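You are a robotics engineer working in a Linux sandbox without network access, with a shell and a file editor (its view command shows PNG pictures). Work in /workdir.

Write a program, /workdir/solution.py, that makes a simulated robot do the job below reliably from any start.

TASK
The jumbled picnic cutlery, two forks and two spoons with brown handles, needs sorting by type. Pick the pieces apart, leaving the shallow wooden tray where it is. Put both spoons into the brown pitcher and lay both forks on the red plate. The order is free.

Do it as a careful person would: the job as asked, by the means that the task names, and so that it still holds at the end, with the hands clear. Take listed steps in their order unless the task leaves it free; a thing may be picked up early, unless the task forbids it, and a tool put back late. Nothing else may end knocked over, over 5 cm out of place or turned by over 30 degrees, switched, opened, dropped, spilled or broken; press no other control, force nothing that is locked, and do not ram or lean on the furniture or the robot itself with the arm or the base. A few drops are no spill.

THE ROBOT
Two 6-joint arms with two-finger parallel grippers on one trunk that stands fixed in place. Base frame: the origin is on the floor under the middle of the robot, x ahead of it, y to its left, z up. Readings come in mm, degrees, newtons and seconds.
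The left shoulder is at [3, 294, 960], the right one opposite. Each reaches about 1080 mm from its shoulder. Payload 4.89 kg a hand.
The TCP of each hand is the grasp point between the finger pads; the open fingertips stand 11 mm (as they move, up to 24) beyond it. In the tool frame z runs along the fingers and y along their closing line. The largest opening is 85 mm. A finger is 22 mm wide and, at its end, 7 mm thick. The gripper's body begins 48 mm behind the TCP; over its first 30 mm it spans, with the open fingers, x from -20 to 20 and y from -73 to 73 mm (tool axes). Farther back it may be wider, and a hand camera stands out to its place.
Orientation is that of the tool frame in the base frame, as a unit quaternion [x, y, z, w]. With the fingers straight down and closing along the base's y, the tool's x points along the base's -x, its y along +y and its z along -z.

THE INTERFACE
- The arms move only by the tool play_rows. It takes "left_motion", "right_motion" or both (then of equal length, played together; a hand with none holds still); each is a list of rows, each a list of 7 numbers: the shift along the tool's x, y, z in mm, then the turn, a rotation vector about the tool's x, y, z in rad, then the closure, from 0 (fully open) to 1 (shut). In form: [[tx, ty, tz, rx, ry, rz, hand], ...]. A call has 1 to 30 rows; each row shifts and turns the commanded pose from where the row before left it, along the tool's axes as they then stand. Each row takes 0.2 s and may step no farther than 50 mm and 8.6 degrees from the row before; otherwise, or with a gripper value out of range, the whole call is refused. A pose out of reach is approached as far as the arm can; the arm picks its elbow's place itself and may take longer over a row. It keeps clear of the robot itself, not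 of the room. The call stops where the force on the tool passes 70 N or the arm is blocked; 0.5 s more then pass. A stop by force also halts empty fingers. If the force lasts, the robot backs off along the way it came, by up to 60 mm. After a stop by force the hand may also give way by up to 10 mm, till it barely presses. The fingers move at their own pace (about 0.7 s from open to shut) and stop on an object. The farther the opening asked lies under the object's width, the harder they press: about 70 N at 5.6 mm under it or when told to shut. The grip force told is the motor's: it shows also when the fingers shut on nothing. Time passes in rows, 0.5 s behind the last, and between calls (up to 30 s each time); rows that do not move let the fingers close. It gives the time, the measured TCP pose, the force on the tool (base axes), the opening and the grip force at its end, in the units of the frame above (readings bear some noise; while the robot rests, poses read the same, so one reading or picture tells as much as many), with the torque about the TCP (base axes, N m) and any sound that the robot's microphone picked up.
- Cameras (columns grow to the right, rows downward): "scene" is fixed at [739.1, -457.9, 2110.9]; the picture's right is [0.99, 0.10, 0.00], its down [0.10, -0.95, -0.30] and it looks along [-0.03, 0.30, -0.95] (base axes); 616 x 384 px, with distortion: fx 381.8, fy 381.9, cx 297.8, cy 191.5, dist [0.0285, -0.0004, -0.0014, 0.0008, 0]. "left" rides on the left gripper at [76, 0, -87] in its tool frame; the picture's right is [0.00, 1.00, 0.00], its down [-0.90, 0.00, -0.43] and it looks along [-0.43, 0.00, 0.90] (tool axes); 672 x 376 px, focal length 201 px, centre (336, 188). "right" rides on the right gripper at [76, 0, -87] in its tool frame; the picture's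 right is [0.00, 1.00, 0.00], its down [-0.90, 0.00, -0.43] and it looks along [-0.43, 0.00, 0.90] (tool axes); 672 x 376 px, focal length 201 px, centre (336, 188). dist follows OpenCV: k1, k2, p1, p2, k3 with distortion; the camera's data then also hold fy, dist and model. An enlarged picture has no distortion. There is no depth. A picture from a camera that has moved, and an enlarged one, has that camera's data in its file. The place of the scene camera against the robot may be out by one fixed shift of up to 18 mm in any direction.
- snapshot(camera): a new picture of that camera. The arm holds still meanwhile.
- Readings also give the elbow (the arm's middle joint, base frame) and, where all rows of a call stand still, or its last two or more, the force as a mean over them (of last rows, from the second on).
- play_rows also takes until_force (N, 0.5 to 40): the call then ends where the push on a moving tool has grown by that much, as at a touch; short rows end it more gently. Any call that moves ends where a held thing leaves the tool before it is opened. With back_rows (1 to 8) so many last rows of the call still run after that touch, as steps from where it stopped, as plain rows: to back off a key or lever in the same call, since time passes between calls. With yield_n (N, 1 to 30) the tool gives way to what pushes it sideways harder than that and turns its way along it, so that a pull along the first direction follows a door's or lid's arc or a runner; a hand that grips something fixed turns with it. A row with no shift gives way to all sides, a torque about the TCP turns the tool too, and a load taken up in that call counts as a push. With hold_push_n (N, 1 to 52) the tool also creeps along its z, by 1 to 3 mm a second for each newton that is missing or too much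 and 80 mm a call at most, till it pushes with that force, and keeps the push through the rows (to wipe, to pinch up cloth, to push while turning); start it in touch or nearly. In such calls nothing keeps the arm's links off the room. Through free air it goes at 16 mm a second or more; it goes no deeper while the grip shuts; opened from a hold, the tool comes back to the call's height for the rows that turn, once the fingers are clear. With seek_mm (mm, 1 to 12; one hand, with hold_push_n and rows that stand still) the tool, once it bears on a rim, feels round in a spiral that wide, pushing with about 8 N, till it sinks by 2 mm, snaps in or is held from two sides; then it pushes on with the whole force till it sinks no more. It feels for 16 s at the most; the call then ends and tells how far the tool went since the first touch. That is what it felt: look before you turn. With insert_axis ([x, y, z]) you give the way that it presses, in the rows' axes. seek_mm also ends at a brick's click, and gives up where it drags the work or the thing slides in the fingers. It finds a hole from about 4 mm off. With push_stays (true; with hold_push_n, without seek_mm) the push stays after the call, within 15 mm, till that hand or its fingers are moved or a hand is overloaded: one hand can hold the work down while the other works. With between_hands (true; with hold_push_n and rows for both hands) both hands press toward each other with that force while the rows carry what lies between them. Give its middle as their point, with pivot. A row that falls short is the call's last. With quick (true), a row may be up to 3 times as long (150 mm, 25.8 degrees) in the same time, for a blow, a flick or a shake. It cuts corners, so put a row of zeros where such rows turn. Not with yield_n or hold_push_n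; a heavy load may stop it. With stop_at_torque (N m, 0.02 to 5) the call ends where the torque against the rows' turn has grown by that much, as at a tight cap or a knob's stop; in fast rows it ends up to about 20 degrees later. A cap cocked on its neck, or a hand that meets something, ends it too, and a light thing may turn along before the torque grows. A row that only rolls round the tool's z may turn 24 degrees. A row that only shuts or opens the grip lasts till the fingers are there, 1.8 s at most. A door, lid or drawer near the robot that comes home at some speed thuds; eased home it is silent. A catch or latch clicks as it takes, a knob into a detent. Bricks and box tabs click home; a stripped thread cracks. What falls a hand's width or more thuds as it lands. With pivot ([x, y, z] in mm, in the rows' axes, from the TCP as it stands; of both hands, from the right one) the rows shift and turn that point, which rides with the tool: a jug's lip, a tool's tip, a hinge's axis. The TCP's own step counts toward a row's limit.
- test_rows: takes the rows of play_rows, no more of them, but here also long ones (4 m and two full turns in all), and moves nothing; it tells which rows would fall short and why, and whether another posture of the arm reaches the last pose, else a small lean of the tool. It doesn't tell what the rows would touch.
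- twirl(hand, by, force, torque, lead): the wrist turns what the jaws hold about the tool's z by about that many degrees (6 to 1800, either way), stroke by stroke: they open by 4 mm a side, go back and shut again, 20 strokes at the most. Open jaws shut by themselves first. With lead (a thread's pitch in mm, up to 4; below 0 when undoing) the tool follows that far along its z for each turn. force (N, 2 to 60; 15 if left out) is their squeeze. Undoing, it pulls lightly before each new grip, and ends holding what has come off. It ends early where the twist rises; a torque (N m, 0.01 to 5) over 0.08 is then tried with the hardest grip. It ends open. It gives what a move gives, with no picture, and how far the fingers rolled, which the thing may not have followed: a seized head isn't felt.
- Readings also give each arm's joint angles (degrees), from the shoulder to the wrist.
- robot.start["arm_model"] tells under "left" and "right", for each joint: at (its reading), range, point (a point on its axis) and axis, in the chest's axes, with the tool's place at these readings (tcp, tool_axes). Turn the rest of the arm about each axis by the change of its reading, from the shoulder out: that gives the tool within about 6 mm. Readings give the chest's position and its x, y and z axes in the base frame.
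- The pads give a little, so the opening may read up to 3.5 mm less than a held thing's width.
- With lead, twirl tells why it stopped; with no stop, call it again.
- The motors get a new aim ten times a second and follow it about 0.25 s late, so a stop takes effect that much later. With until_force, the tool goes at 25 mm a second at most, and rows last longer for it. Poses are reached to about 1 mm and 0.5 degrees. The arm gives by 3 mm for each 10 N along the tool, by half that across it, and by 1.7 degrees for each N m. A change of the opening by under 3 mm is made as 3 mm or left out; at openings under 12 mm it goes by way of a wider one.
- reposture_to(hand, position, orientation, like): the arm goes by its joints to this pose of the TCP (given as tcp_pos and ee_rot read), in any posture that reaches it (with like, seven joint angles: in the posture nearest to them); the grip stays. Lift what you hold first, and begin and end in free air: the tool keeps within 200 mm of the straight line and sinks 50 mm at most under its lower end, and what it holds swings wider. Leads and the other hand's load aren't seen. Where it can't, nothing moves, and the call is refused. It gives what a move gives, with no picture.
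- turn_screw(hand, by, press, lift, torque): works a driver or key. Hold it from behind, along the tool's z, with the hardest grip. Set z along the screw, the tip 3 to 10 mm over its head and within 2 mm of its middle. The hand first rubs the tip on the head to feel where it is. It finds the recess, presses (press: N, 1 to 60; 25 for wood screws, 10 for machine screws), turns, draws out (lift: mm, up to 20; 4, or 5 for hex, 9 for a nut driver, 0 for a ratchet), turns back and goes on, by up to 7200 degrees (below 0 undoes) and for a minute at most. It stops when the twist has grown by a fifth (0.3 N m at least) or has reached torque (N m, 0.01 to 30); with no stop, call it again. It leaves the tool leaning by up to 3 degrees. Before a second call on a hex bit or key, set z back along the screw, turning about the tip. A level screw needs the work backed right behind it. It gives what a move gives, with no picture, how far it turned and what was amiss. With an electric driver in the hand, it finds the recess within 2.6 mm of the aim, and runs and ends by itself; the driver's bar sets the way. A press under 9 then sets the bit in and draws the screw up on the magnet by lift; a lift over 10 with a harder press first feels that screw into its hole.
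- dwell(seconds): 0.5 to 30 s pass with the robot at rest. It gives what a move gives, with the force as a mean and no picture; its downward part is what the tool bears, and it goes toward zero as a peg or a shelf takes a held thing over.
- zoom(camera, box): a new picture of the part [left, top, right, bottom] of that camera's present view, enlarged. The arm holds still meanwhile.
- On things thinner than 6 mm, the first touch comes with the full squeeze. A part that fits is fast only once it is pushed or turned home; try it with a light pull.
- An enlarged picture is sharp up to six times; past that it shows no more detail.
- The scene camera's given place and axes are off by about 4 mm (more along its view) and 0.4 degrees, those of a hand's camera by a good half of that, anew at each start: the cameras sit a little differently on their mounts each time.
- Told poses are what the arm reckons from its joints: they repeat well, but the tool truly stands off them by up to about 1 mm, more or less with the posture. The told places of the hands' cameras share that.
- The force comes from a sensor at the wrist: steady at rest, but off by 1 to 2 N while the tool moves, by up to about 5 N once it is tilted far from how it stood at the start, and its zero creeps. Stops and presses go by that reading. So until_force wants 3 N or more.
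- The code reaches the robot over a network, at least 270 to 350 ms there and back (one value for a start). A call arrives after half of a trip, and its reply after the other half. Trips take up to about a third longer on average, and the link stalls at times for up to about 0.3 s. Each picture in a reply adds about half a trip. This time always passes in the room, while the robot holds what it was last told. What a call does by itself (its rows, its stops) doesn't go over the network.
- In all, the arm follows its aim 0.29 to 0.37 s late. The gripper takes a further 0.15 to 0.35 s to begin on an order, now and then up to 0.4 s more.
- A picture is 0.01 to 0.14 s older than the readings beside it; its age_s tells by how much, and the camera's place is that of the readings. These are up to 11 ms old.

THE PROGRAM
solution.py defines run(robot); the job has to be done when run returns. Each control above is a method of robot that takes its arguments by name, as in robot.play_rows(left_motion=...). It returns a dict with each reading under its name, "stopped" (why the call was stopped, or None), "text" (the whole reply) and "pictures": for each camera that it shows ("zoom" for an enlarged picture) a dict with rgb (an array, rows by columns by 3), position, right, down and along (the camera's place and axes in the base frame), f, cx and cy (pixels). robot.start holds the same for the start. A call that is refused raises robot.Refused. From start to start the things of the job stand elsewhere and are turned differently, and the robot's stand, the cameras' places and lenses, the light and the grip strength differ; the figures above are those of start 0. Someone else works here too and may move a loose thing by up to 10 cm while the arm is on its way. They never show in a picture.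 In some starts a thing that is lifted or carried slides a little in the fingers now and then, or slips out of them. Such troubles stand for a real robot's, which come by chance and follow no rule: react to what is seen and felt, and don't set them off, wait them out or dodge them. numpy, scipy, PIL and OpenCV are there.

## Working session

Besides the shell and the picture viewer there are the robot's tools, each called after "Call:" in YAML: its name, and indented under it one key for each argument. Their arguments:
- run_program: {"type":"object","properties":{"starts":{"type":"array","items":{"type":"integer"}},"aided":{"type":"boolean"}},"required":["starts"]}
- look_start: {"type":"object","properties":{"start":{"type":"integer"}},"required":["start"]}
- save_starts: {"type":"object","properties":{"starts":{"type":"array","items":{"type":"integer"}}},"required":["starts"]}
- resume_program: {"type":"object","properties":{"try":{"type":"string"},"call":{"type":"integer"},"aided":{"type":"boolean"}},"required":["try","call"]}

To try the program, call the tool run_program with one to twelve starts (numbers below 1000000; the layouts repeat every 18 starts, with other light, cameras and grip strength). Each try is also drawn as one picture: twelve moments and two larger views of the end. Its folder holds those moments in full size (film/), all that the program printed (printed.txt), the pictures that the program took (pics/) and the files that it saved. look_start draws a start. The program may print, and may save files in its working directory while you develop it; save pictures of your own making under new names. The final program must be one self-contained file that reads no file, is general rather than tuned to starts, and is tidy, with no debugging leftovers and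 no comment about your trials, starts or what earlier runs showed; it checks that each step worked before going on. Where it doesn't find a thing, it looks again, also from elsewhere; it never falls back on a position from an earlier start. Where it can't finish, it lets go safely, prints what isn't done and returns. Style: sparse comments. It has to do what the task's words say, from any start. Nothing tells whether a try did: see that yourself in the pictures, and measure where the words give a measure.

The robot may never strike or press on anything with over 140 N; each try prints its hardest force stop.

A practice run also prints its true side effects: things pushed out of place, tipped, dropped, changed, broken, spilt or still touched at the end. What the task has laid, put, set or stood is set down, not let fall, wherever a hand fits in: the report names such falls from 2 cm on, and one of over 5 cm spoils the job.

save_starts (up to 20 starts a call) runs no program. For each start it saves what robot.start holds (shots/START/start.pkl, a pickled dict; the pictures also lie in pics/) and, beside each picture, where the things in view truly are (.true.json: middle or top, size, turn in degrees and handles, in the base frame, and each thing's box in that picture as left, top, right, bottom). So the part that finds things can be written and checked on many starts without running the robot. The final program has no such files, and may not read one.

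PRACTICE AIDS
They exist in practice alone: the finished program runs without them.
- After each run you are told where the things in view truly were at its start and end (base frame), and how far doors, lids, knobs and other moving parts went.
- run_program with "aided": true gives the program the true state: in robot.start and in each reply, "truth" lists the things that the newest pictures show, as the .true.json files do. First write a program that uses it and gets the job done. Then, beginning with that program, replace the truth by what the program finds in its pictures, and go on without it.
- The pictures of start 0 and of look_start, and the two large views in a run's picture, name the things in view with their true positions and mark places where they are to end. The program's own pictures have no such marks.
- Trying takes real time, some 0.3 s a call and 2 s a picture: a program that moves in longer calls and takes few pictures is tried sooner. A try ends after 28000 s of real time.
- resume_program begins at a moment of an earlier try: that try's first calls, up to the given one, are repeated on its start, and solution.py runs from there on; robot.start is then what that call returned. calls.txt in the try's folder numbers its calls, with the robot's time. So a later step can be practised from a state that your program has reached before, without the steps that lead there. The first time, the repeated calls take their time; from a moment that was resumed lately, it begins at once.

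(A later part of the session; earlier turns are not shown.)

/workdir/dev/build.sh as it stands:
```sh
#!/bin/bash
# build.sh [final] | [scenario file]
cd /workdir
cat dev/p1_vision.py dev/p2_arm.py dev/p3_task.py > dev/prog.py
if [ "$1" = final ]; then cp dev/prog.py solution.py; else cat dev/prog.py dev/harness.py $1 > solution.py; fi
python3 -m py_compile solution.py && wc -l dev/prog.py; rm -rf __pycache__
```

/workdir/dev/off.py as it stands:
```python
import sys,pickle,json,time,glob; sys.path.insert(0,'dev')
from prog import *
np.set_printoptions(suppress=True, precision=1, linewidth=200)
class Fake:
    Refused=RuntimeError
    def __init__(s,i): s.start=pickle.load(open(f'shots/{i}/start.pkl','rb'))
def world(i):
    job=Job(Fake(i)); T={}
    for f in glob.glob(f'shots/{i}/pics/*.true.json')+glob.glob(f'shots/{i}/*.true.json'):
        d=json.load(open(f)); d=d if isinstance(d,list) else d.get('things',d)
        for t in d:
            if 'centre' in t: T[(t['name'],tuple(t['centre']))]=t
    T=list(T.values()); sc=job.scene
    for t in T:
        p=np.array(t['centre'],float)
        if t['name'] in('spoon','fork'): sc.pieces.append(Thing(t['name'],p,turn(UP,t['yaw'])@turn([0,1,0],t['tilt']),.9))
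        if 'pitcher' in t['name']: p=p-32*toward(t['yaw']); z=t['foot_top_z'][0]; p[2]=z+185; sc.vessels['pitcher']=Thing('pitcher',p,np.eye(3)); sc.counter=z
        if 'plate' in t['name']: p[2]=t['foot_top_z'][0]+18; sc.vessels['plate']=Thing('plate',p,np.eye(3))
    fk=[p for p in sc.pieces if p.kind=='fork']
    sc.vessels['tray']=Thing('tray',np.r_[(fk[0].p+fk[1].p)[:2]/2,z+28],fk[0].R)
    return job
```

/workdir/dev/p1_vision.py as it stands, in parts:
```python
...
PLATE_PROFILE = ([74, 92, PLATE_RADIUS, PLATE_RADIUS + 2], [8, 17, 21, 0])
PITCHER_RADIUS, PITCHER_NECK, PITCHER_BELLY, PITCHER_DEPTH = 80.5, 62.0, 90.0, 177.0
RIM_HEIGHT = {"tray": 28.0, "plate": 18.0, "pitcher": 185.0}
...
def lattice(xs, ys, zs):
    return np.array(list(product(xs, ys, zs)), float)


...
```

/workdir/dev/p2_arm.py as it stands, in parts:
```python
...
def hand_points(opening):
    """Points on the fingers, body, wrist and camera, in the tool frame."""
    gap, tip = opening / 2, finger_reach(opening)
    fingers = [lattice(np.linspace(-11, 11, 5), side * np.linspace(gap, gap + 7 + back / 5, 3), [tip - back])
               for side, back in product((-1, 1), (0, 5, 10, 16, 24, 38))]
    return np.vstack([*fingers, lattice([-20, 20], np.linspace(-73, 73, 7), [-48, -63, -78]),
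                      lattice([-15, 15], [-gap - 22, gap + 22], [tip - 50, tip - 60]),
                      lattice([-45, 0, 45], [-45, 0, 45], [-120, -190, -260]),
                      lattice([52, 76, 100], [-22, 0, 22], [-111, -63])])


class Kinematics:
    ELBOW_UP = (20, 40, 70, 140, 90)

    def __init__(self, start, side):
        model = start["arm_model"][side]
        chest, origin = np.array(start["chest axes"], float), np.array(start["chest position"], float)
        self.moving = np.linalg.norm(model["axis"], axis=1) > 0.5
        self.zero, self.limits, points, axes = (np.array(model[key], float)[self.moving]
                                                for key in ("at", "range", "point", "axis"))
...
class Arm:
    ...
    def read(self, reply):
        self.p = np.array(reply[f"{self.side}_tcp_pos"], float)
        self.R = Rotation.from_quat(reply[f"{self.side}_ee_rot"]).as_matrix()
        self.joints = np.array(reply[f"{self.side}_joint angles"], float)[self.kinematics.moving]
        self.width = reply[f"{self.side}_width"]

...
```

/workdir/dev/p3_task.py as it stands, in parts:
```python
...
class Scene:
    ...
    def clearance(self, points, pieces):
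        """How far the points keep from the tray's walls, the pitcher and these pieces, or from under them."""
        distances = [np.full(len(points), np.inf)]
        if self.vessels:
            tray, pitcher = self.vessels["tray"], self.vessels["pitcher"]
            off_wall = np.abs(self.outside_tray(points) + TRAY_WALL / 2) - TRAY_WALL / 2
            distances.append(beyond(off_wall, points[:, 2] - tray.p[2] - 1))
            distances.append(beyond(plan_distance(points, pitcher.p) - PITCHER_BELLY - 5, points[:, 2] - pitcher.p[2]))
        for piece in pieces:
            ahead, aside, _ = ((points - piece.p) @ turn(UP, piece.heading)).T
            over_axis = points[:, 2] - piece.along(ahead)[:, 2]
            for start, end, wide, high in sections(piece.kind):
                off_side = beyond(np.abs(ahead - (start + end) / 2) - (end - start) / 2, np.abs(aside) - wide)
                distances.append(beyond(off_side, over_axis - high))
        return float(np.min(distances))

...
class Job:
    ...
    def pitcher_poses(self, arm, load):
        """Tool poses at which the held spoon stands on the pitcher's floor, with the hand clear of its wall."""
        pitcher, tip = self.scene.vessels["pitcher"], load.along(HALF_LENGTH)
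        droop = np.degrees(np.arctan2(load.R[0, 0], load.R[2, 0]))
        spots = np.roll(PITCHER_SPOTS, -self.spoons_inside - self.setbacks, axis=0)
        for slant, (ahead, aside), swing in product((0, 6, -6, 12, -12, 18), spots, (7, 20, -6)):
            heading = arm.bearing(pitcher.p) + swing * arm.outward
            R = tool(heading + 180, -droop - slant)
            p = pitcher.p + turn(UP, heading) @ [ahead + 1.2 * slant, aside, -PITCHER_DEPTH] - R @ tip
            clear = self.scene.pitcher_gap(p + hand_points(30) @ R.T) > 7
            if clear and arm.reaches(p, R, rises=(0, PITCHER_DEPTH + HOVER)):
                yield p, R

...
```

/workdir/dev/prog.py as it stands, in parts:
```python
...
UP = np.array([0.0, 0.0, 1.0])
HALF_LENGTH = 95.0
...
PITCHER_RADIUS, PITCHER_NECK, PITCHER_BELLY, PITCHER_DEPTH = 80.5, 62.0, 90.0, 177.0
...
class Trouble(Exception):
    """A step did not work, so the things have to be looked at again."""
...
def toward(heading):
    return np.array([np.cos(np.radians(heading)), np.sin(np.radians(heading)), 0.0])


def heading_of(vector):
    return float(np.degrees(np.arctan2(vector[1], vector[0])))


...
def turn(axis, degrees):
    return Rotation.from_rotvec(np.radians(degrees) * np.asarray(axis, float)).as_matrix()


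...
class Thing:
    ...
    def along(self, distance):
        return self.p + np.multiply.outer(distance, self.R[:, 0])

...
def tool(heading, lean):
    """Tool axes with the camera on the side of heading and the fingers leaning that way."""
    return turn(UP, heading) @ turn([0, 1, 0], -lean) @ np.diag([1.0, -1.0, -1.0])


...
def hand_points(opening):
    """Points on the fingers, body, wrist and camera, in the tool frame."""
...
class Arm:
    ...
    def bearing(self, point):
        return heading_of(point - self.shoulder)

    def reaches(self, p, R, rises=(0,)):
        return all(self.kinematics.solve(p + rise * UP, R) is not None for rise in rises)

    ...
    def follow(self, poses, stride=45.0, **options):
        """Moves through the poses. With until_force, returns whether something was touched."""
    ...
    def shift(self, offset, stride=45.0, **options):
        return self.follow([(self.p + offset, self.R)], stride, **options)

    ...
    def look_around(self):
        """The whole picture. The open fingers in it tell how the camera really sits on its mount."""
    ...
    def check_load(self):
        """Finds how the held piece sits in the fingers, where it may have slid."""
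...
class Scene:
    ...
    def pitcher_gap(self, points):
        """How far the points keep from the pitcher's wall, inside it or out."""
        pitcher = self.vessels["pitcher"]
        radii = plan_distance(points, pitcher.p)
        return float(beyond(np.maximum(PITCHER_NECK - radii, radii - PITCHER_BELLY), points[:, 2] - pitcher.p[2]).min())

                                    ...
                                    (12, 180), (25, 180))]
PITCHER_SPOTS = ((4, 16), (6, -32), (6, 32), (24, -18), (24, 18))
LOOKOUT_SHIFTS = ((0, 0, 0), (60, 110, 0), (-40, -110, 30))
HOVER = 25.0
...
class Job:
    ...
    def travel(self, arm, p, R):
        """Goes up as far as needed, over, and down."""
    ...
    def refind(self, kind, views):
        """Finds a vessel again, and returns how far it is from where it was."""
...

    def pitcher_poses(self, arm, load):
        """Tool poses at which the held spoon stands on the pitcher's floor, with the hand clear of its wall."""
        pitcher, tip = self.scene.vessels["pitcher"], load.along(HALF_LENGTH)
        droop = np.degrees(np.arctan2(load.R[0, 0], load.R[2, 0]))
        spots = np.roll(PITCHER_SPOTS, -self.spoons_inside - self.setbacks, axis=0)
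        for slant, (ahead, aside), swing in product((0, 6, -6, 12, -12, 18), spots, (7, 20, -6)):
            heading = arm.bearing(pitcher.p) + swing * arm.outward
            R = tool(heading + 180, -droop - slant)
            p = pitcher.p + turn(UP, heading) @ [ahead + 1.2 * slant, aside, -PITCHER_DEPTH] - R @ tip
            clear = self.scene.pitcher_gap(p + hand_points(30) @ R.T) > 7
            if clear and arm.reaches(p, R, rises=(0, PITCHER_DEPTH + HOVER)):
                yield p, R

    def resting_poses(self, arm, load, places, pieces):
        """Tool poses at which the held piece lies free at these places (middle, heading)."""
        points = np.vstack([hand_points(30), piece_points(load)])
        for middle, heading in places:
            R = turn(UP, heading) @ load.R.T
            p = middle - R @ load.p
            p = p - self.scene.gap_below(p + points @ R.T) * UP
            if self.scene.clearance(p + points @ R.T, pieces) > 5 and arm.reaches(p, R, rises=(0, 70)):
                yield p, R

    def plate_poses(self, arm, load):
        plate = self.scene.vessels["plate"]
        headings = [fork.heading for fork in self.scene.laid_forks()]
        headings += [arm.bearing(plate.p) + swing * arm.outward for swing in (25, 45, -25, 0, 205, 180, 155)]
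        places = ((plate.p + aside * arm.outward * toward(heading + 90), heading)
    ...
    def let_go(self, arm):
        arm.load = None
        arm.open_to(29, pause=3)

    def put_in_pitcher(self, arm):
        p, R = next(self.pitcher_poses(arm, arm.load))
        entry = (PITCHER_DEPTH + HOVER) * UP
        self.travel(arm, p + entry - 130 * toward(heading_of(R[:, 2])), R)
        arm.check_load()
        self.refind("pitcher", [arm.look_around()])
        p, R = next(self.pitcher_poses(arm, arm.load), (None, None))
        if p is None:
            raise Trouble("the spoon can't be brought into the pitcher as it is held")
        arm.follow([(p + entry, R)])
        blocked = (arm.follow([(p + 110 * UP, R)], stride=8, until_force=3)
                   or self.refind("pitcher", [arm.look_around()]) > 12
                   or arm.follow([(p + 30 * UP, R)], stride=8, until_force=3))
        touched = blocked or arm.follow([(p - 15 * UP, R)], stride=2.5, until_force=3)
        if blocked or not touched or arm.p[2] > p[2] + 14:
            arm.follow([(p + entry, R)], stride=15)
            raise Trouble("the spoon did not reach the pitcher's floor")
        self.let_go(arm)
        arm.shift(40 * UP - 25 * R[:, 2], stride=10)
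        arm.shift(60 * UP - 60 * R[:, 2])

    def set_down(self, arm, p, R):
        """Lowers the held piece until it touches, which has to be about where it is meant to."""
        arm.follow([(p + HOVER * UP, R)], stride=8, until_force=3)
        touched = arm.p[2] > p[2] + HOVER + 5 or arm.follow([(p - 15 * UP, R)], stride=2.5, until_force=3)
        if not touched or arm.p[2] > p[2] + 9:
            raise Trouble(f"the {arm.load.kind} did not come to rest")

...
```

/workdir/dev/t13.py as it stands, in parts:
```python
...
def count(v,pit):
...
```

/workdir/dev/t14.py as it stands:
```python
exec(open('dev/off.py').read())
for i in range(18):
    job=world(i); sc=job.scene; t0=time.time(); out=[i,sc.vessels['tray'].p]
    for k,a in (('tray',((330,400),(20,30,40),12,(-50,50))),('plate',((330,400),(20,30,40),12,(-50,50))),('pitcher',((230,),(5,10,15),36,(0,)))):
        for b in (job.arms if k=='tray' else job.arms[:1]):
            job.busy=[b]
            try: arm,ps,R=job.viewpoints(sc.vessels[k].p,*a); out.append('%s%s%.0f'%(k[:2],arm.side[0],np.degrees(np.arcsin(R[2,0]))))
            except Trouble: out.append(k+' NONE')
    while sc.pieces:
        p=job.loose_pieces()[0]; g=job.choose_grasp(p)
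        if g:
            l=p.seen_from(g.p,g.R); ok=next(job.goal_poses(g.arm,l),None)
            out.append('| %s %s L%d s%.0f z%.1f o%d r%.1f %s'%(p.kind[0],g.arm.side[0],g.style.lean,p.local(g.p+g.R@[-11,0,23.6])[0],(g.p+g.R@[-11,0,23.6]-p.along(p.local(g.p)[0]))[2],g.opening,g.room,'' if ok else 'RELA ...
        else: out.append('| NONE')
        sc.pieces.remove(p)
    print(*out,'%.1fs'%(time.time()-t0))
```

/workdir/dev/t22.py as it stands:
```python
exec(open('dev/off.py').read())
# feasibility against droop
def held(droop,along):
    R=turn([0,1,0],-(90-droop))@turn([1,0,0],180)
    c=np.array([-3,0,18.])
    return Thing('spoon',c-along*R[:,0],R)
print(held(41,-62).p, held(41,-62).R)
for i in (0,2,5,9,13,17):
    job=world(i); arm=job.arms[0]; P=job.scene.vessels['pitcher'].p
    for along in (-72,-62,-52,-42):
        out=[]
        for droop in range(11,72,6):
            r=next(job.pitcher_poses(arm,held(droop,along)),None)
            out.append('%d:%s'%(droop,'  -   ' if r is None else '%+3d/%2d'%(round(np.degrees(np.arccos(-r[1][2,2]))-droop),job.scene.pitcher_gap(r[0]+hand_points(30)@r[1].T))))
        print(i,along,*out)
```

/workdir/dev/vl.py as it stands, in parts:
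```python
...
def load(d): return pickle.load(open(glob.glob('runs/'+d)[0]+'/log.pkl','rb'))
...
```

View /workdir/tmp.png

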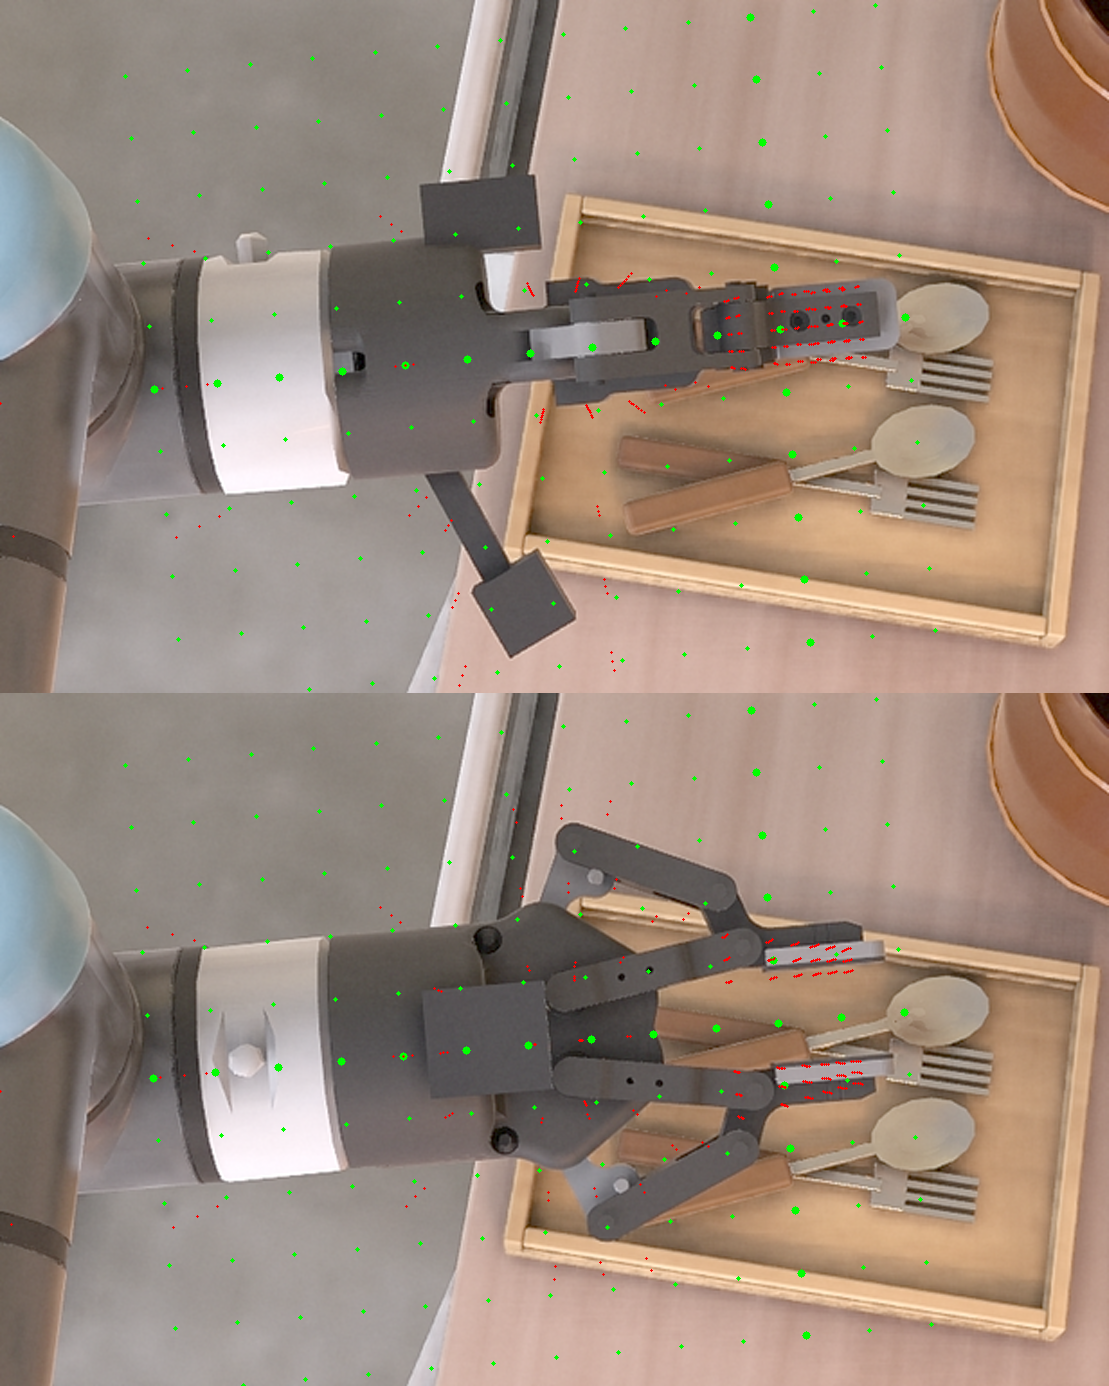

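```bash
cd /workdir && cat > dev/ed.py <<'EOF'
def sub(f,a,b):
    s=open(f).read(); assert s.count(a)==1,(f,a,s.count(a)); open(f,'w').write(s.replace(a,b))
v,a,t='dev/p1_vision.py','dev/p2_arm.py','dev/p3_task.py'
EOF
python3 - <<'EOF'
exec(open('dev/ed.py').read())
s=open(a).read(); i=s.index('    return np.vstack([*fingers,'); j=s.index('class Kinematics')
s=s[:i]+'''    return np.vstack([*fingers, lattice([-20, 20], np.linspace(-gap - 30, gap + 30, 5), [tip - 52, -48]),
                      lattice([-20, 20], np.linspace(-73, 73, 7), [-63, -78]),
                      lattice([-40, 0, 40], [-40, 0, 40], [-102, -180, -260]),
                      lattice([-55, 65, 90], [-17, 17], [-87, -122]), lattice([100], [-13, 13], [-109])])


'''+s[j:]
open(a,'w').write(s)
sub(v,'80.5, 62.0, 90.0, 177.0','80.5, 68.0, 90.0, 177.0')
sub(t,'(0, 6, -6, 12, -12, 18), spots','(3, 9, -3, 15, -9, 21, -15), spots')
sub(t,'- PITCHER_BELLY - 5, points','- PITCHER_BELLY, points')
EOF
dev/build.sh; python3 dev/t22.py; python3 dev/t14.py
```

```text
1121 dev/prog.py
[37.7  0.  64.8] [[ 0.7 -0.   0.8]
 [ 0.  -1.  -0. ]
 [ 0.8  0.  -0.7]]
0 -72 11:  -    17:  -    23:  -    29:  -    35:  -    41:  -    47:  -    53:  -    59:  -    65:  -    71:  -   
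0 -62 11:  -    17:  -    23:  -    29:  -    35:  -    41:  -    47:  -    53:  -    59:  -    65:  -    71:  -   
0 -52 11:  -    17:  -    23:  -    29:  -    35:  -    41:  -    47:  -    53:  -    59:  -    65:  -    71:  -   
0 -42 11:  -    17:  -    23:  -    29:  -    35:  -    41:  -    47:  -    53:  -    59:  -    65:  -    71:  -   
2 -72 11:+15/ 7 17: +9/14 23: +3/19 29: +3/16 35: +3/12 41: +3/ 7 47: -3/ 7 53:-15/ 8 59:  -    65:  -    71:  -   
2 -62 11:  -    17: +9/ 9 23: +3/11 29: +3/ 7 35: -3/ 7 41:  -    47:  -    53:  -    59:  -    65:  -    71:  -   
2 -52 11:  -    17:  -    23:  -    29:  -    35:  -    41:  -    47:  -    53:  -    59:  -    65:  -    71:  -   
2 -42 11:  -    17:  -    23:  -    29:  -    35:  -    41:  -    47:  -    53:  -    59:  -    65:  -    71:  -   
5 -72 11:  -    17:  -    23:  -    29: +9/ 7 35: +3/12 41: +3/ 7 47: -3/ 7 53:  -    59:  -    65:  -    71:  -   
5 -62 11:  -    17:  -    23:  -    29:  -    35:  -    41:  -    47:  -    53:  -    59:  -    65:  -    71:  -   
5 -52 11:  -    17:  -    23:  -    29:  -    35:  -    41:  -    47:  -    53:  -    59:  -    65:  -    71:  -   
5 -42 11:  -    17:  -    23:  -    29:  -    35:  -    41:  -    47:  -    53:  -    59:  -    65:  -    71:  -   
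9 -72 11: +9/15 17: +9/14 23: +3/19 29: +3/16 35: +3/12 41: +3/ 7 47: -3/ 7 53:-15/ 8 59:  -    65:  -    71:  -   
9 -62 11: +9/11 17: +3/15 23: +3/11 29: +3/ 7 35: -3/ 7 41:-15/ 8 47:  -    53:  -    59:  -    65:  -    71:  -   
9 -52 11:  -    17:  -    23:  -    29:  -    35:  -    41:  -    47:  -    53:  -    59:  -    65:  -    71:  -   
9 -42 11:  -    17:  -    23:  -    29:  -    35:  -    41:  -    47:  -    53:  -    59:  -    65:  -    71:  -   
13 -72 11:  -    17:  -    23:  -    29:  -    35:  -    41: +3/ 7 47:  -    53:  -    59:  -    65:  -    71:  -   
13 -62 11:  -    17:  -    23:  -    29:  -    35:  -    41:  -    47:  -    53:  -    59:  -    65:  -    71:  -   
13 -52 11:  -    17:  -    23:  -    29:  -    35:  -    41:  -    47:  -    53:  -    59:  -    65:  -    71:  -   
13 -42 11:  -    17:  -    23:  -    29:  -    35:  -    41:  -    47:  -    53:  -    59:  -    65:  -    71:  -   
17 -72 11:  -    17:  -    23:  -    29:  -    35:  -    41:  -    47:  -    53:  -    59:  -    65:  -    71:  -   
17 -62 11:  -    17:  -    23:  -    29:  -    35:  -    41:  -    47:  -    53:  -    59:  -    65:  -    71:  -   
17 -52 11:  -    17:  -    23:  -    29:  -    35:  -    41:  -    47:  -    53:  -    59:  -    65:  -    71:  -   
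17 -42 11:  -    17:  -    23:  -    29:  -    35:  -    41:  -    47:  -    53:  -    59:  -    65:  -    71:  -   
0 [ 822. -101.  920.] trl32 trr32 plr32 pil46 | NONE | NONE | f r L25 s-28 z-4.5 o30 r28.0  | f r L25 s-28 z-4.5 o30 r28.0  5.4s
1 [824.  74. 927.] trl32 trr32 pll32 pil41 | s l L45 s-75 z-9.7 o30 r3.5  | NONE | f r L25 s-28 z-4.5 o30 r28.0  | f r L25 s-28 z-4.5 o30 r28.0  2.1s
2 [747. -20. 917.] trl32 trr32 plr32 pil41 | s l L45 s-68 z-7.2 o30 r4.2  | s l L45 s-68 z-7.2 o26 r4.1  | f r L25 s-28 z-4.5 o30 r27.1  | f r L25 s-28 z-4.5 o30 r27.1  0.2s
3 [752.  30. 920.] trl32 trr32 plr32 pil41 | s l L45 s-68 z-7.2 o30 r4.2  | s l L45 s-68 z-7.2 o26 r4.1  | f r L25 s-28 z-4.5 o30 r27.0  | f r L25 s-28 z-4.5 o30 r27.0  0.2s
4 [763.   2. 912.] trl32 trr32 plr32 pil41 | s l L45 s-68 z-7.2 o30 r4.1  | s l L45 s-67 z-9.7 o23 r3.8  | f r L25 s-28 z-4.5 o30 r27.1  | f r L25 s-28 z-4.5 o30 r27.1  0.2s
5 [786.5 -47.  913. ] trl32 trr32 plr32 pil41 | s l L45 s-68 z-7.2 o30 r4.2  | s l L45 s-68 z-7.2 o26 r4.1  | f r L25 s-28 z-4.5 o30 r27.1  | f r L25 s-28 z-4.5 o30 r27.1  0.2s
6 [757.5 -73.  922. ] trl32 trr32 plr32 pil41 | s l L45 s-68 z-7.2 o30 r4.0  | s l L45 s-68 z-7.2 o26 r4.1  | f r L25 s-28 z-4.5 o30 r27.1  | f r L25 s-28 z-4.5 o30 r27.1  0.2s
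7 [825.  16. 919.] trl32 trr32 plr32 pil41 | NONE | NONE | f r L25 s-28 z-4.5 o30 r27.0  | f r L25 s-28 z-4.5 o30 r27.0  5.3s
8 [808.5   8.  920. ] trl32 trr32 plr32 pil41 | s l L45 s-68 z-7.2 o30 r4.2  | s l L45 s-68 z-7.2 o26 r3.9  | f r L25 s-28 z-4.5 o30 r27.0  | f r L25 s-28 z-4.5 o30 r27.0  0.2s
9 [743.   8. 909.] trl32 trr32 plr32 pil41 | s l L45 s-68 z-7.2 o30 r4.2  | s l L45 s-68 z-7.2 o26 r4.0  | f r L25 s-28 z-4.5 o30 r27.0  | f r L25 s-28 z-4.5 o30 r27.0  0.2s
10 [734.   2. 912.] trl32 trr32 plr32 pil41 | s l L45 s-68 z-7.2 o30 r4.0  | s l L45 s-68 z-7.2 o26 r4.0  | f r L25 s-28 z-4.5 o30 r27.0  | f r L25 s-28 z-4.5 o30 r27.0  0.2s
11 [751.5  94.5 919. ] trl32 trr32 pll32 pil41 | s l L45 s-75 z-9.7 o30 r4.8  | s l L45 s-68 z-7.2 o26 r3.5  | f r L25 s-28 z-4.5 o30 r28.1  | f r L25 s-28 z-4.5 o30 r28.1  0.1s
12 [793.5   1.  915. ] trl32 trr32 plr32 pil41 | s l L45 s-68 z-7.2 o30 r4.0  | s r L12 s-28 z-5.0 o30 r3.3 RELAY | f r L25 s-28 z-4.5 o30 r27.1  | f r L25 s-28 z-4.5 o30 r27.1  2.2s
13 [850.5  30.  927. ] trl32 trr32 plr32 pil41 | NONE | NONE | f r L25 s-28 z-4.5 o30 r27.0  | f r L25 s-28 z-4.5 o30 r27.0  4.7s
14 [735.5  80.  911. ] trl32 trr32 pll32 pil41 | s l L45 s-68 z-7.2 o30 r4.0  | s l L45 s-68 z-7.2 o26 r3.9  | f r L25 s-28 z-4.5 o30 r27.0  | f r L25 s-28 z-4.5 o30 r27.0  0.2s
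15 [807.5  41.  909. ] trl32 trr32 pll32 pil41 | NONE | NONE | f r L25 s-28 z-4.5 o30 r27.9  | f r L25 s-28 z-4.5 o30 r27.9  4.9s
16 [743.5  66.5 913. ] trl32 trr32 pll32 pil41 | s l L45 s-68 z-7.2 o30 r4.2  | s l L45 s-68 z-7.2 o26 r3.6  | f r L25 s-28 z-4.5 o30 r27.2  | f r L25 s-28 z-4.5 o30 r27.2  0.2s
17 [904.   20.5 917. ] trl32 trr32 plr32 pil46 | NONE | NONE | f r L25 s-28 z-4.5 o30 r27.2  | f r L25 s-28 z-4.5 o30 r27.2  3.8s
```

```bash
cd /workdir && python3 - <<'EOF'
exec(open('dev/ed.py').read())
s=open(a).read(); i=s.index('    return np.vstack([*fingers,'); j=s.index('class Kinematics')
s=s[:i]+'''    links = [lattice([-14, 14], np.linspace(-1, 1, 7) * min(gap + 16 + back / 2, 73), [-back])
             for back in (29, 48, 65, 82)]
    return np.vstack([*fingers, *links, lattice([-20, 20], [-gap - 10, 0, gap + 10], [-40, -60, -80]),
                      lattice([-40, 0, 40], [-40, 0, 40], [-102, -180, -260]),
                      lattice([-55, 65, 90], [-17, 17], [-87, -122]), lattice([100], [-13, 13], [-109])])


'''+s[j:]
open(a,'w').write(s)
sub(t,'hand_points(30) @ R.T) > 7','hand_points(30) @ R.T) > 4')
sub(t,'PITCHER_SPOTS = ((4, 16), (6, -32), (6, 32), (24, -18), (24, 18))','PITCHER_SPOTS = ((6, 16), (8, -28), (8, 28), (24, -14), (24, 14), (0, 0))')
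EOF
dev/build.sh; python3 dev/t22.py; python3 dev/t14.py | cut -c1-130
```

```text
1122 dev/prog.py
[37.7  0.  64.8] [[ 0.7 -0.   0.8]
 [ 0.  -1.  -0. ]
 [ 0.8  0.  -0.7]]
0 -72 11:  -    17:  -    23:  -    29:  -    35:  -    41: +9/ 5 47: +3/ 6 53:  -    59: -3/ 5 65: -3/ 5 71:-15/ 7
0 -62 11:  -    17:  -    23:  -    29:  -    35:  -    41:  -    47:  -    53: -3/ 5 59:  -    65:  -    71:  -   
0 -52 11:  -    17:  -    23:  -    29:  -    35:  -    41:  -    47:  -    53:  -    59:  -    65:  -    71:  -   
0 -42 11:  -    17:  -    23:  -    29:  -    35:  -    41:  -    47:  -    53:  -    59:  -    65:  -    71:  -   
2 -72 11:+15/ 8 17: +9/14 23: +3/25 29: +3/17 35: +3/14 41: +3/11 47: +3/ 6 53: -3/ 6 59: -3/ 5 65: -3/ 5 71:-15/ 7
2 -62 11:+15/ 4 17: +9/10 23: +3/14 29: +3/10 35: +3/ 6 41: -3/ 6 47: -3/ 6 53: -3/ 5 59: -9/ 7 65:-15/ 4 71:  -   
2 -52 11:  -    17: +9/ 4 23: +3/ 4 29: +3/ 5 35: +3/ 4 41: -3/ 6 47: -3/ 5 53:-15/ 4 59:  -    65:  -    71:  -   
2 -42 11:  -    17: +9/ 4 23: +3/ 6 29: +3/ 5 35: -3/ 6 41: -9/ 5 47:-15/ 4 53:  -    59:  -    65:  -    71:  -   
5 -72 11:  -    17:+15/ 4 23:+15/10 29: +9/ 8 35: +3/14 41: +3/11 47: +3/ 6 53: -3/ 6 59: -3/ 5 65: -3/ 5 71:-15/ 7
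5 -62 11:  -    17:+15/ 5 23:  -    29: +9/ 4 35: +3/ 6 41: -3/ 6 47: -3/ 6 53: -3/ 5 59: -9/ 7 65:-15/ 4 71:  -   
5 -52 11:  -    17:  -    23:  -    29:  -    35: +3/ 4 41: -3/ 8 47: -3/ 5 53:-15/ 4 59:  -    65:  -    71:  -   
5 -42 11:  -    17:  -    23:  -    29: +3/ 5 35:  -    41:  -    47:  -    53:  -    59:  -    65:  -    71:  -   
9 -72 11: +9/16 17: +9/14 23: +3/20 29: +3/17 35: +3/14 41: +3/11 47: +3/ 6 53: -3/ 6 59: -3/ 5 65: -3/ 5 71:-15/ 7
9 -62 11: +9/12 17: +3/17 23: +3/14 29: +3/10 35: +3/ 6 41: -3/ 6 47: -3/ 6 53: -3/ 5 59: -9/ 7 65:-15/ 4 71:  -   
9 -52 11: +9/ 6 17: +3/ 8 23: +3/ 4 29: +3/ 5 35: +3/ 4 41: -3/ 6 47: -3/ 5 53:-15/ 4 59:  -    65:  -    71:  -   
9 -42 11: +9/ 5 17: +3/10 23: +3/ 6 29: +3/ 5 35: -3/ 6 41: -9/ 5 47:-15/ 4 53:  -    59:  -    65:  -    71:  -   
13 -72 11:  -    17:  -    23:  -    29:+15/ 6 35: +9/ 6 41: +3/11 47: +3/ 6 53: -3/ 6 59: -3/ 5 65: -3/ 5 71:-15/ 7
13 -62 11:  -    17:  -    23:  -    29:  -    35:  -    41:  -    47: -3/ 7 53: -3/ 5 59: -9/ 7 65:-15/ 4 71:  -   
13 -52 11:  -    17:  -    23:  -    29:  -    35:  -    41:  -    47: -3/ 5 53:  -    59:  -    65:  -    71:  -   
13 -42 11:  -    17:  -    23:  -    29:  -    35:  -    41:  -    47:  -    53:  -    59:  -    65:  -    71:  -   
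17 -72 11:  -    17:  -    23:  -    29:  -    35:  -    41: +9/ 5 47:  -    53:  -    59: -3/ 5 65: -3/ 5 71:  -   
17 -62 11:  -    17:  -    23:  -    29:  -    35:  -    41:  -    47:  -    53:  -    59:  -    65:  -    71:  -   
17 -52 11:  -    17:  -    23:  -    29:  -    35:  -    41:  -    47:  -    53:  -    59:  -    65:  -    71:  -   
17 -42 11:  -    17:  -    23:  -    29:  -    35:  -    41:  -    47:  -    53:  -    59:  -    65:  -    71:  -   
0 [ 822. -101.  920.] trl32 trr32 plr32 pil46 | s l L45 s-75 z-9.7 o30 r3.5  | NONE | f r L25 s-28 z-4.5 o30 r28.5  | f r L25 s-28
1 [824.  74. 927.] trl32 trr32 pll32 pil41 | s l L45 s-75 z-9.7 o30 r3.5  | s l L45 s-68 z-7.2 o26 r3.5  | f r L25 s-28 z-4.5 o30 
2 [747. -20. 917.] trl32 trr32 plr32 pil41 | s l L45 s-68 z-7.2 o30 r4.2  | s l L45 s-68 z-7.2 o26 r4.1  | f r L25 s-28 z-4.5 o30 
3 [752.  30. 920.] trl32 trr32 plr32 pil41 | s l L45 s-68 z-7.2 o30 r4.2  | s l L45 s-68 z-7.2 o26 r4.1  | f r L25 s-28 z-4.5 o30 
4 [763.   2. 912.] trl32 trr32 plr32 pil41 | s l L45 s-68 z-7.2 o30 r4.1  | s l L45 s-67 z-9.7 o23 r3.8  | f r L25 s-28 z-4.5 o30 
5 [786.5 -47.  913. ] trl32 trr32 plr32 pil41 | s l L45 s-68 z-7.2 o30 r4.2  | s l L45 s-68 z-7.2 o26 r4.1  | f r L25 s-28 z-4.5 o
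6 [757.5 -73.  922. ] trl32 trr32 plr32 pil41 | s l L45 s-68 z-7.2 o30 r4.0  | s l L45 s-68 z-7.2 o26 r4.1  | f r L25 s-28 z-4.5 o
7 [825.  16. 919.] trl32 trr32 plr32 pil41 | s l L45 s-68 z-7.2 o30 r4.0  | s l L45 s-68 z-7.2 o26 r4.1  | f r L25 s-28 z-4.5 o30 
8 [808.5   8.  920. ] trl32 trr32 plr32 pil41 | s l L45 s-68 z-7.2 o30 r4.2  | s l L45 s-68 z-7.2 o26 r3.9  | f r L25 s-28 z-4.5 o
9 [743.   8. 909.] trl32 trr32 plr32 pil41 | s l L45 s-68 z-7.2 o30 r4.2  | s l L45 s-68 z-7.2 o26 r4.0  | f r L25 s-28 z-4.5 o30 
10 [734.   2. 912.] trl32 trr32 plr32 pil41 | s l L45 s-68 z-7.2 o30 r4.0  | s l L45 s-68 z-7.2 o26 r4.0  | f r L25 s-28 z-4.5 o30
11 [751.5  94.5 919. ] trl32 trr32 pll32 pil41 | s l L45 s-75 z-9.7 o30 r4.8  | s l L45 s-68 z-7.2 o26 r3.5  | f r L25 s-28 z-4.5 
12 [793.5   1.  915. ] trl32 trr32 plr32 pil41 | s l L45 s-68 z-7.2 o30 r4.0  | s l L45 s-67 z-9.7 o23 r3.8  | f r L25 s-28 z-4.5 
13 [850.5  30.  927. ] trl32 trr32 plr32 pil41 | s l L45 s-68 z-7.2 o30 r4.0  | s l L45 s-68 z-7.2 o26 r4.1  | f r L25 s-28 z-4.5 
14 [735.5  80.  911. ] trl32 trr32 pll32 pil41 | s l L45 s-68 z-7.2 o30 r4.0  | s l L45 s-68 z-7.2 o26 r3.9  | f r L25 s-28 z-4.5 
15 [807.5  41.  909. ] trl32 trr32 pll32 pil41 | s l L45 s-68 z-7.2 o30 r4.0  | s l L45 s-68 z-7.2 o30 r3.8  | f r L25 s-28 z-4.5 
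16 [743.5  66.5 913. ] trl32 trr32 pll32 pil41 | s l L45 s-68 z-7.2 o30 r4.2  | s l L45 s-68 z-7.2 o26 r3.6  | f r L25 s-28 z-4.5 
17 [904.   20.5 917. ] trl32 trr32 plr32 pil46 | NONE | NONE | f r L25 s-28 z-4.5 o30 r28.7  | f r L25 s-28 z-4.5 o30 r28.7  5.9s
```

```bash
cd /workdir && python3 - <<'EOF'
exec(open('dev/ed.py').read())
s=open(t).read(); i=s.index('    def pitcher_poses('); j=s.index('    def resting_poses')
s=s[:i]+'''    def pitcher_poses(self, arm, load):
        """Courses of tool poses from over the pitcher's mouth to where the held spoon stands on its floor.

        The spoon goes in aslant where the arm would not reach otherwise.
        """
        pitcher, tip = self.scene.vessels["pitcher"], load.along(HALF_LENGTH)
        droop = np.degrees(np.arctan2(load.R[0, 0], load.R[2, 0]))

        def pose(spot, slant, swing=0, rise=0.0, extra=0.0):
            heading = arm.bearing(pitcher.p) + swing * arm.outward
            R = tool(heading + 180, -droop - slant - extra * max(rise - 30, 0) / (PITCHER_DEPTH - 30))
            offset = [spot[0] + 1.2 * slant, spot[1], rise - PITCHER_DEPTH]
            return pitcher.p + turn(UP, heading) @ offset - R @ tip, R

        options, hand = [], hand_points(30)
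        spots = np.roll(PITCHER_SPOTS, -self.spoons_inside - self.setbacks, axis=0)
        for (rank, spot), slant in product(enumerate(spots), range(-15, 22, 6)):
            p, R = pose(spot, slant)
            gap = self.scene.pitcher_gap(p + hand @ R.T)
            if gap > 4:
                options.append((2 * rank + 0.2 * abs(slant) - min(gap, 10), tuple(spot), slant))
        for (_, spot, slant), extra, swing in product(sorted(options)[:12], (0, 8, 16, 24), (7, 20, -6)):
            course = [pose(spot, slant, swing, rise, extra) for rise in (PITCHER_DEPTH + HOVER, 110, 30, 0)]
            if all(arm.reaches(p, R) for p, R in course):
                yield course

'''+s[j:]
i=s.index('    def put_in_pitcher('); j=s.index('    def set_down')
s=s[:i]+'''    def put_in_pitcher(self, arm):
        (p, R), *_ = next(self.pitcher_poses(arm, arm.load))
        self.travel(arm, p - 130 * toward(heading_of(R[:, 2])), R)
        arm.check_load()
        self.refind("pitcher", [arm.look_around()])
        course = next(self.pitcher_poses(arm, arm.load), None)
        if course is None:
            raise Trouble("the spoon can't be brought into the pitcher as it is held")
        entry, upper, lower, (p, R) = course
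        arm.follow([entry])
        blocked = (arm.follow([upper], stride=8, until_force=3)
                   or self.refind("pitcher", [arm.look_around()]) > 12
                   or arm.follow([lower], stride=8, until_force=3))
        touched = blocked or arm.follow([(p - 15 * UP, R)], stride=2.5, until_force=3)
        if blocked or not touched or arm.p[2] > p[2] + 14:
            arm.follow([pose for pose in (lower, upper) if pose[0][2] > arm.p[2]] + [entry], stride=15)
            raise Trouble("the spoon did not reach the pitcher's floor")
        self.let_go(arm)
        arm.shift(40 * UP - 25 * R[:, 2], stride=10)
        arm.shift(60 * UP - 60 * R[:, 2])

'''+s[j:]
open(t,'w').write(s)
s=open('dev/t22.py').read().replace("r=next(job.pitcher_poses(arm,held(droop,along)),None)","r=next(job.pitcher_poses(arm,held(droop,along)),None); r=r and r[-1]").replace("for i in (0,2,5,9,13,17):\n    job=world(i);","for i in (0,2,17,18):\n    job=world(min(i,17)); job.scene.vessels['pitcher'].p[0]+=80*(i==18);")
open('dev/t22.py','w').write(s)
EOF
dev/build.sh; time python3 dev/t22.py; python3 dev/t14.py | cut -c1-130
```

```text
1135 dev/prog.py
[37.7  0.  64.8] [[ 0.7 -0.   0.8]
 [ 0.  -1.  -0. ]
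 [ 0.8  0.  -0.7]]
0 -72 11:+15/ 8 17:  -    23: +9/11 29: +3/17 35: +3/14 41: -3/16 47: -3/11 53: -9/10 59:-15/ 8 65: -3/ 5 71:-15/ 7
0 -62 11:  -    17:  -    23: +9/ 8 29: +3/10 35: -3/10 41: -3/ 6 47: -9/ 5 53:-15/ 5 59:-15/ 4 65:-15/ 4 71:  -   
0 -52 11:  -    17:  -    23:  -    29:  -    35: -3/10 41: -3/ 6 47: -9/ 8 53:-15/ 4 59:  -    65:  -    71:  -   
0 -42 11:  -    17:  -    23:  -    29: +3/ 5 35: -3/ 6 41: -9/ 5 47:-15/ 4 53:  -    59:  -    65:  -    71:  -   
2 -72 11: +3/22 17: -3/23 23: -3/24 29: -3/23 35: -3/20 41: -3/16 47: -3/11 53: -9/10 59:-15/ 8 65: -3/ 5 71:-15/ 7
2 -62 11: -3/22 17: -3/21 23: -3/18 29: -3/14 35: -3/10 41: -9/ 9 47:-15/ 7 53:-15/ 5 59:-15/ 4 65:-15/ 4 71:  -   
2 -52 11: -3/14 17: -3/11 23: -9/11 29: -9/ 8 35:-15/ 7 41:-15/ 5 47:-15/ 5 53:-15/ 4 59:  -    65:  -    71:  -   
2 -42 11: -3/ 6 17: -9/ 6 23: -9/ 5 29: -9/ 4 35:-15/ 5 41:-15/ 5 47:-15/ 4 53:  -    59:  -    65:  -    71:  -   
17 -72 11:  -    17:  -    23: +9/11 29: +9/ 8 35: +3/14 41: -3/16 47: -3/11 53: -9/10 59:-15/ 8 65: -3/ 5 71:-15/ 7
17 -62 11:  -    17:  -    23: +9/ 8 29: +3/10 35: +3/ 6 41: -3/ 6 47: -9/ 5 53:-15/ 5 59:-15/ 4 65:-15/ 4 71:  -   
17 -52 11:  -    17:  -    23:  -    29:  -    35: -3/10 41: -3/ 6 47: -9/ 9 53:-15/ 4 59:  -    65:  -    71:  -   
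17 -42 11:  -    17:  -    23:  -    29: +3/ 5 35: -3/ 6 41:  -    47:  -    53:  -    59:  -    65:  -    71:  -   
18 -72 11:  -    17:  -    23:  -    29:  -    35:  -    41:  -    47:  -    53:  -    59:  -    65: -3/ 4 71:  -   
18 -62 11:  -    17:  -    23:  -    29:  -    35:  -    41:  -    47:  -    53:  -    59:  -    65:  -    71:  -   
18 -52 11:  -    17:  -    23:  -    29:  -    35:  -    41:  -    47:  -    53:  -    59:  -    65:  -    71:  -   
18 -42 11:  -    17:  -    23:  -    29:  -    35:  -    41:  -    47:  -    53:  -    59:  -    65:  -    71:  -   
0 [ 822. -101.  920.] trl32 trr32 plr32 pil46 | s l L45 s-75 z-9.7 o30 r3.5  | s l L45 s-68 z-7.2 o26 r3.5  | f r L25 s-28 z-4.5 o
1 [824.  74. 927.] trl32 trr32 pll32 pil41 | s l L45 s-75 z-9.7 o30 r3.5  | s l L45 s-68 z-7.2 o26 r3.5  | f r L25 s-28 z-4.5 o30 
2 [747. -20. 917.] trl32 trr32 plr32 pil41 | s l L45 s-68 z-7.2 o30 r4.2  | s l L45 s-68 z-7.2 o26 r4.1  | f r L25 s-28 z-4.5 o30 
3 [752.  30. 920.] trl32 trr32 plr32 pil41 | s l L45 s-68 z-7.2 o30 r4.2  | s l L45 s-68 z-7.2 o26 r4.1  | f r L25 s-28 z-4.5 o30 
4 [763.   2. 912.] trl32 trr32 plr32 pil41 | s l L45 s-68 z-7.2 o30 r4.1  | s l L45 s-67 z-9.7 o23 r3.8  | f r L25 s-28 z-4.5 o30 
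5 [786.5 -47.  913. ] trl32 trr32 plr32 pil41 | s l L45 s-68 z-7.2 o30 r4.2  | s l L45 s-68 z-7.2 o26 r4.1  | f r L25 s-28 z-4.5 o
6 [757.5 -73.  922. ] trl32 trr32 plr32 pil41 | s l L45 s-68 z-7.2 o30 r4.0  | s l L45 s-68 z-7.2 o26 r4.1  | f r L25 s-28 z-4.5 o
7 [825.  16. 919.] trl32 trr32 plr32 pil41 | s l L45 s-68 z-7.2 o30 r4.0  | s l L45 s-68 z-7.2 o26 r4.1  | f r L25 s-28 z-4.5 o30 
8 [808.5   8.  920. ] trl32 trr32 plr32 pil41 | s l L45 s-68 z-7.2 o30 r4.2  | s l L45 s-68 z-7.2 o26 r3.9  | f r L25 s-28 z-4.5 o
9 [743.   8. 909.] trl32 trr32 plr32 pil41 | s l L45 s-68 z-7.2 o30 r4.2  | s l L45 s-68 z-7.2 o26 r4.0  | f r L25 s-28 z-4.5 o30 
10 [734.   2. 912.] trl32 trr32 plr32 pil41 | s l L45 s-68 z-7.2 o30 r4.0  | s l L45 s-68 z-7.2 o26 r4.0  | f r L25 s-28 z-4.5 o30
11 [751.5  94.5 919. ] trl32 trr32 pll32 pil41 | s l L45 s-75 z-9.7 o30 r4.8  | s l L45 s-68 z-7.2 o26 r3.5  | f r L25 s-28 z-4.5 
12 [793.5   1.  915. ] trl32 trr32 plr32 pil41 | s l L45 s-68 z-7.2 o30 r4.0  | s l L45 s-67 z-9.7 o23 r3.8  | f r L25 s-28 z-4.5 
13 [850.5  30.  927. ] trl32 trr32 plr32 pil41 | s l L45 s-68 z-7.2 o30 r4.0  | s l L45 s-68 z-7.2 o26 r4.1  | f r L25 s-28 z-4.5 
14 [735.5  80.  911. ] trl32 trr32 pll32 pil41 | s l L45 s-68 z-7.2 o30 r4.0  | s l L45 s-68 z-7.2 o26 r3.9  | f r L25 s-28 z-4.5 
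15 [807.5  41.  909. ] trl32 trr32 pll32 pil41 | s l L45 s-68 z-7.2 o30 r4.0  | s l L45 s-68 z-7.2 o30 r3.8  | f r L25 s-28 z-4.5 
16 [743.5  66.5 913. ] trl32 trr32 pll32 pil41 | s l L45 s-68 z-7.2 o30 r4.2  | s l L45 s-68 z-7.2 o26 r3.6  | f r L25 s-28 z-4.5 
17 [904.   20.5 917. ] trl32 trr32 plr32 pil46 | s l L45 s-68 z-7.2 o30 r4.0  | s l L45 s-68 z-7.2 o26 r4.3  | f r L25 s-28 z-4.5 
real	0m56.906s
user	0m56.934s
sys	0m0.052s
```

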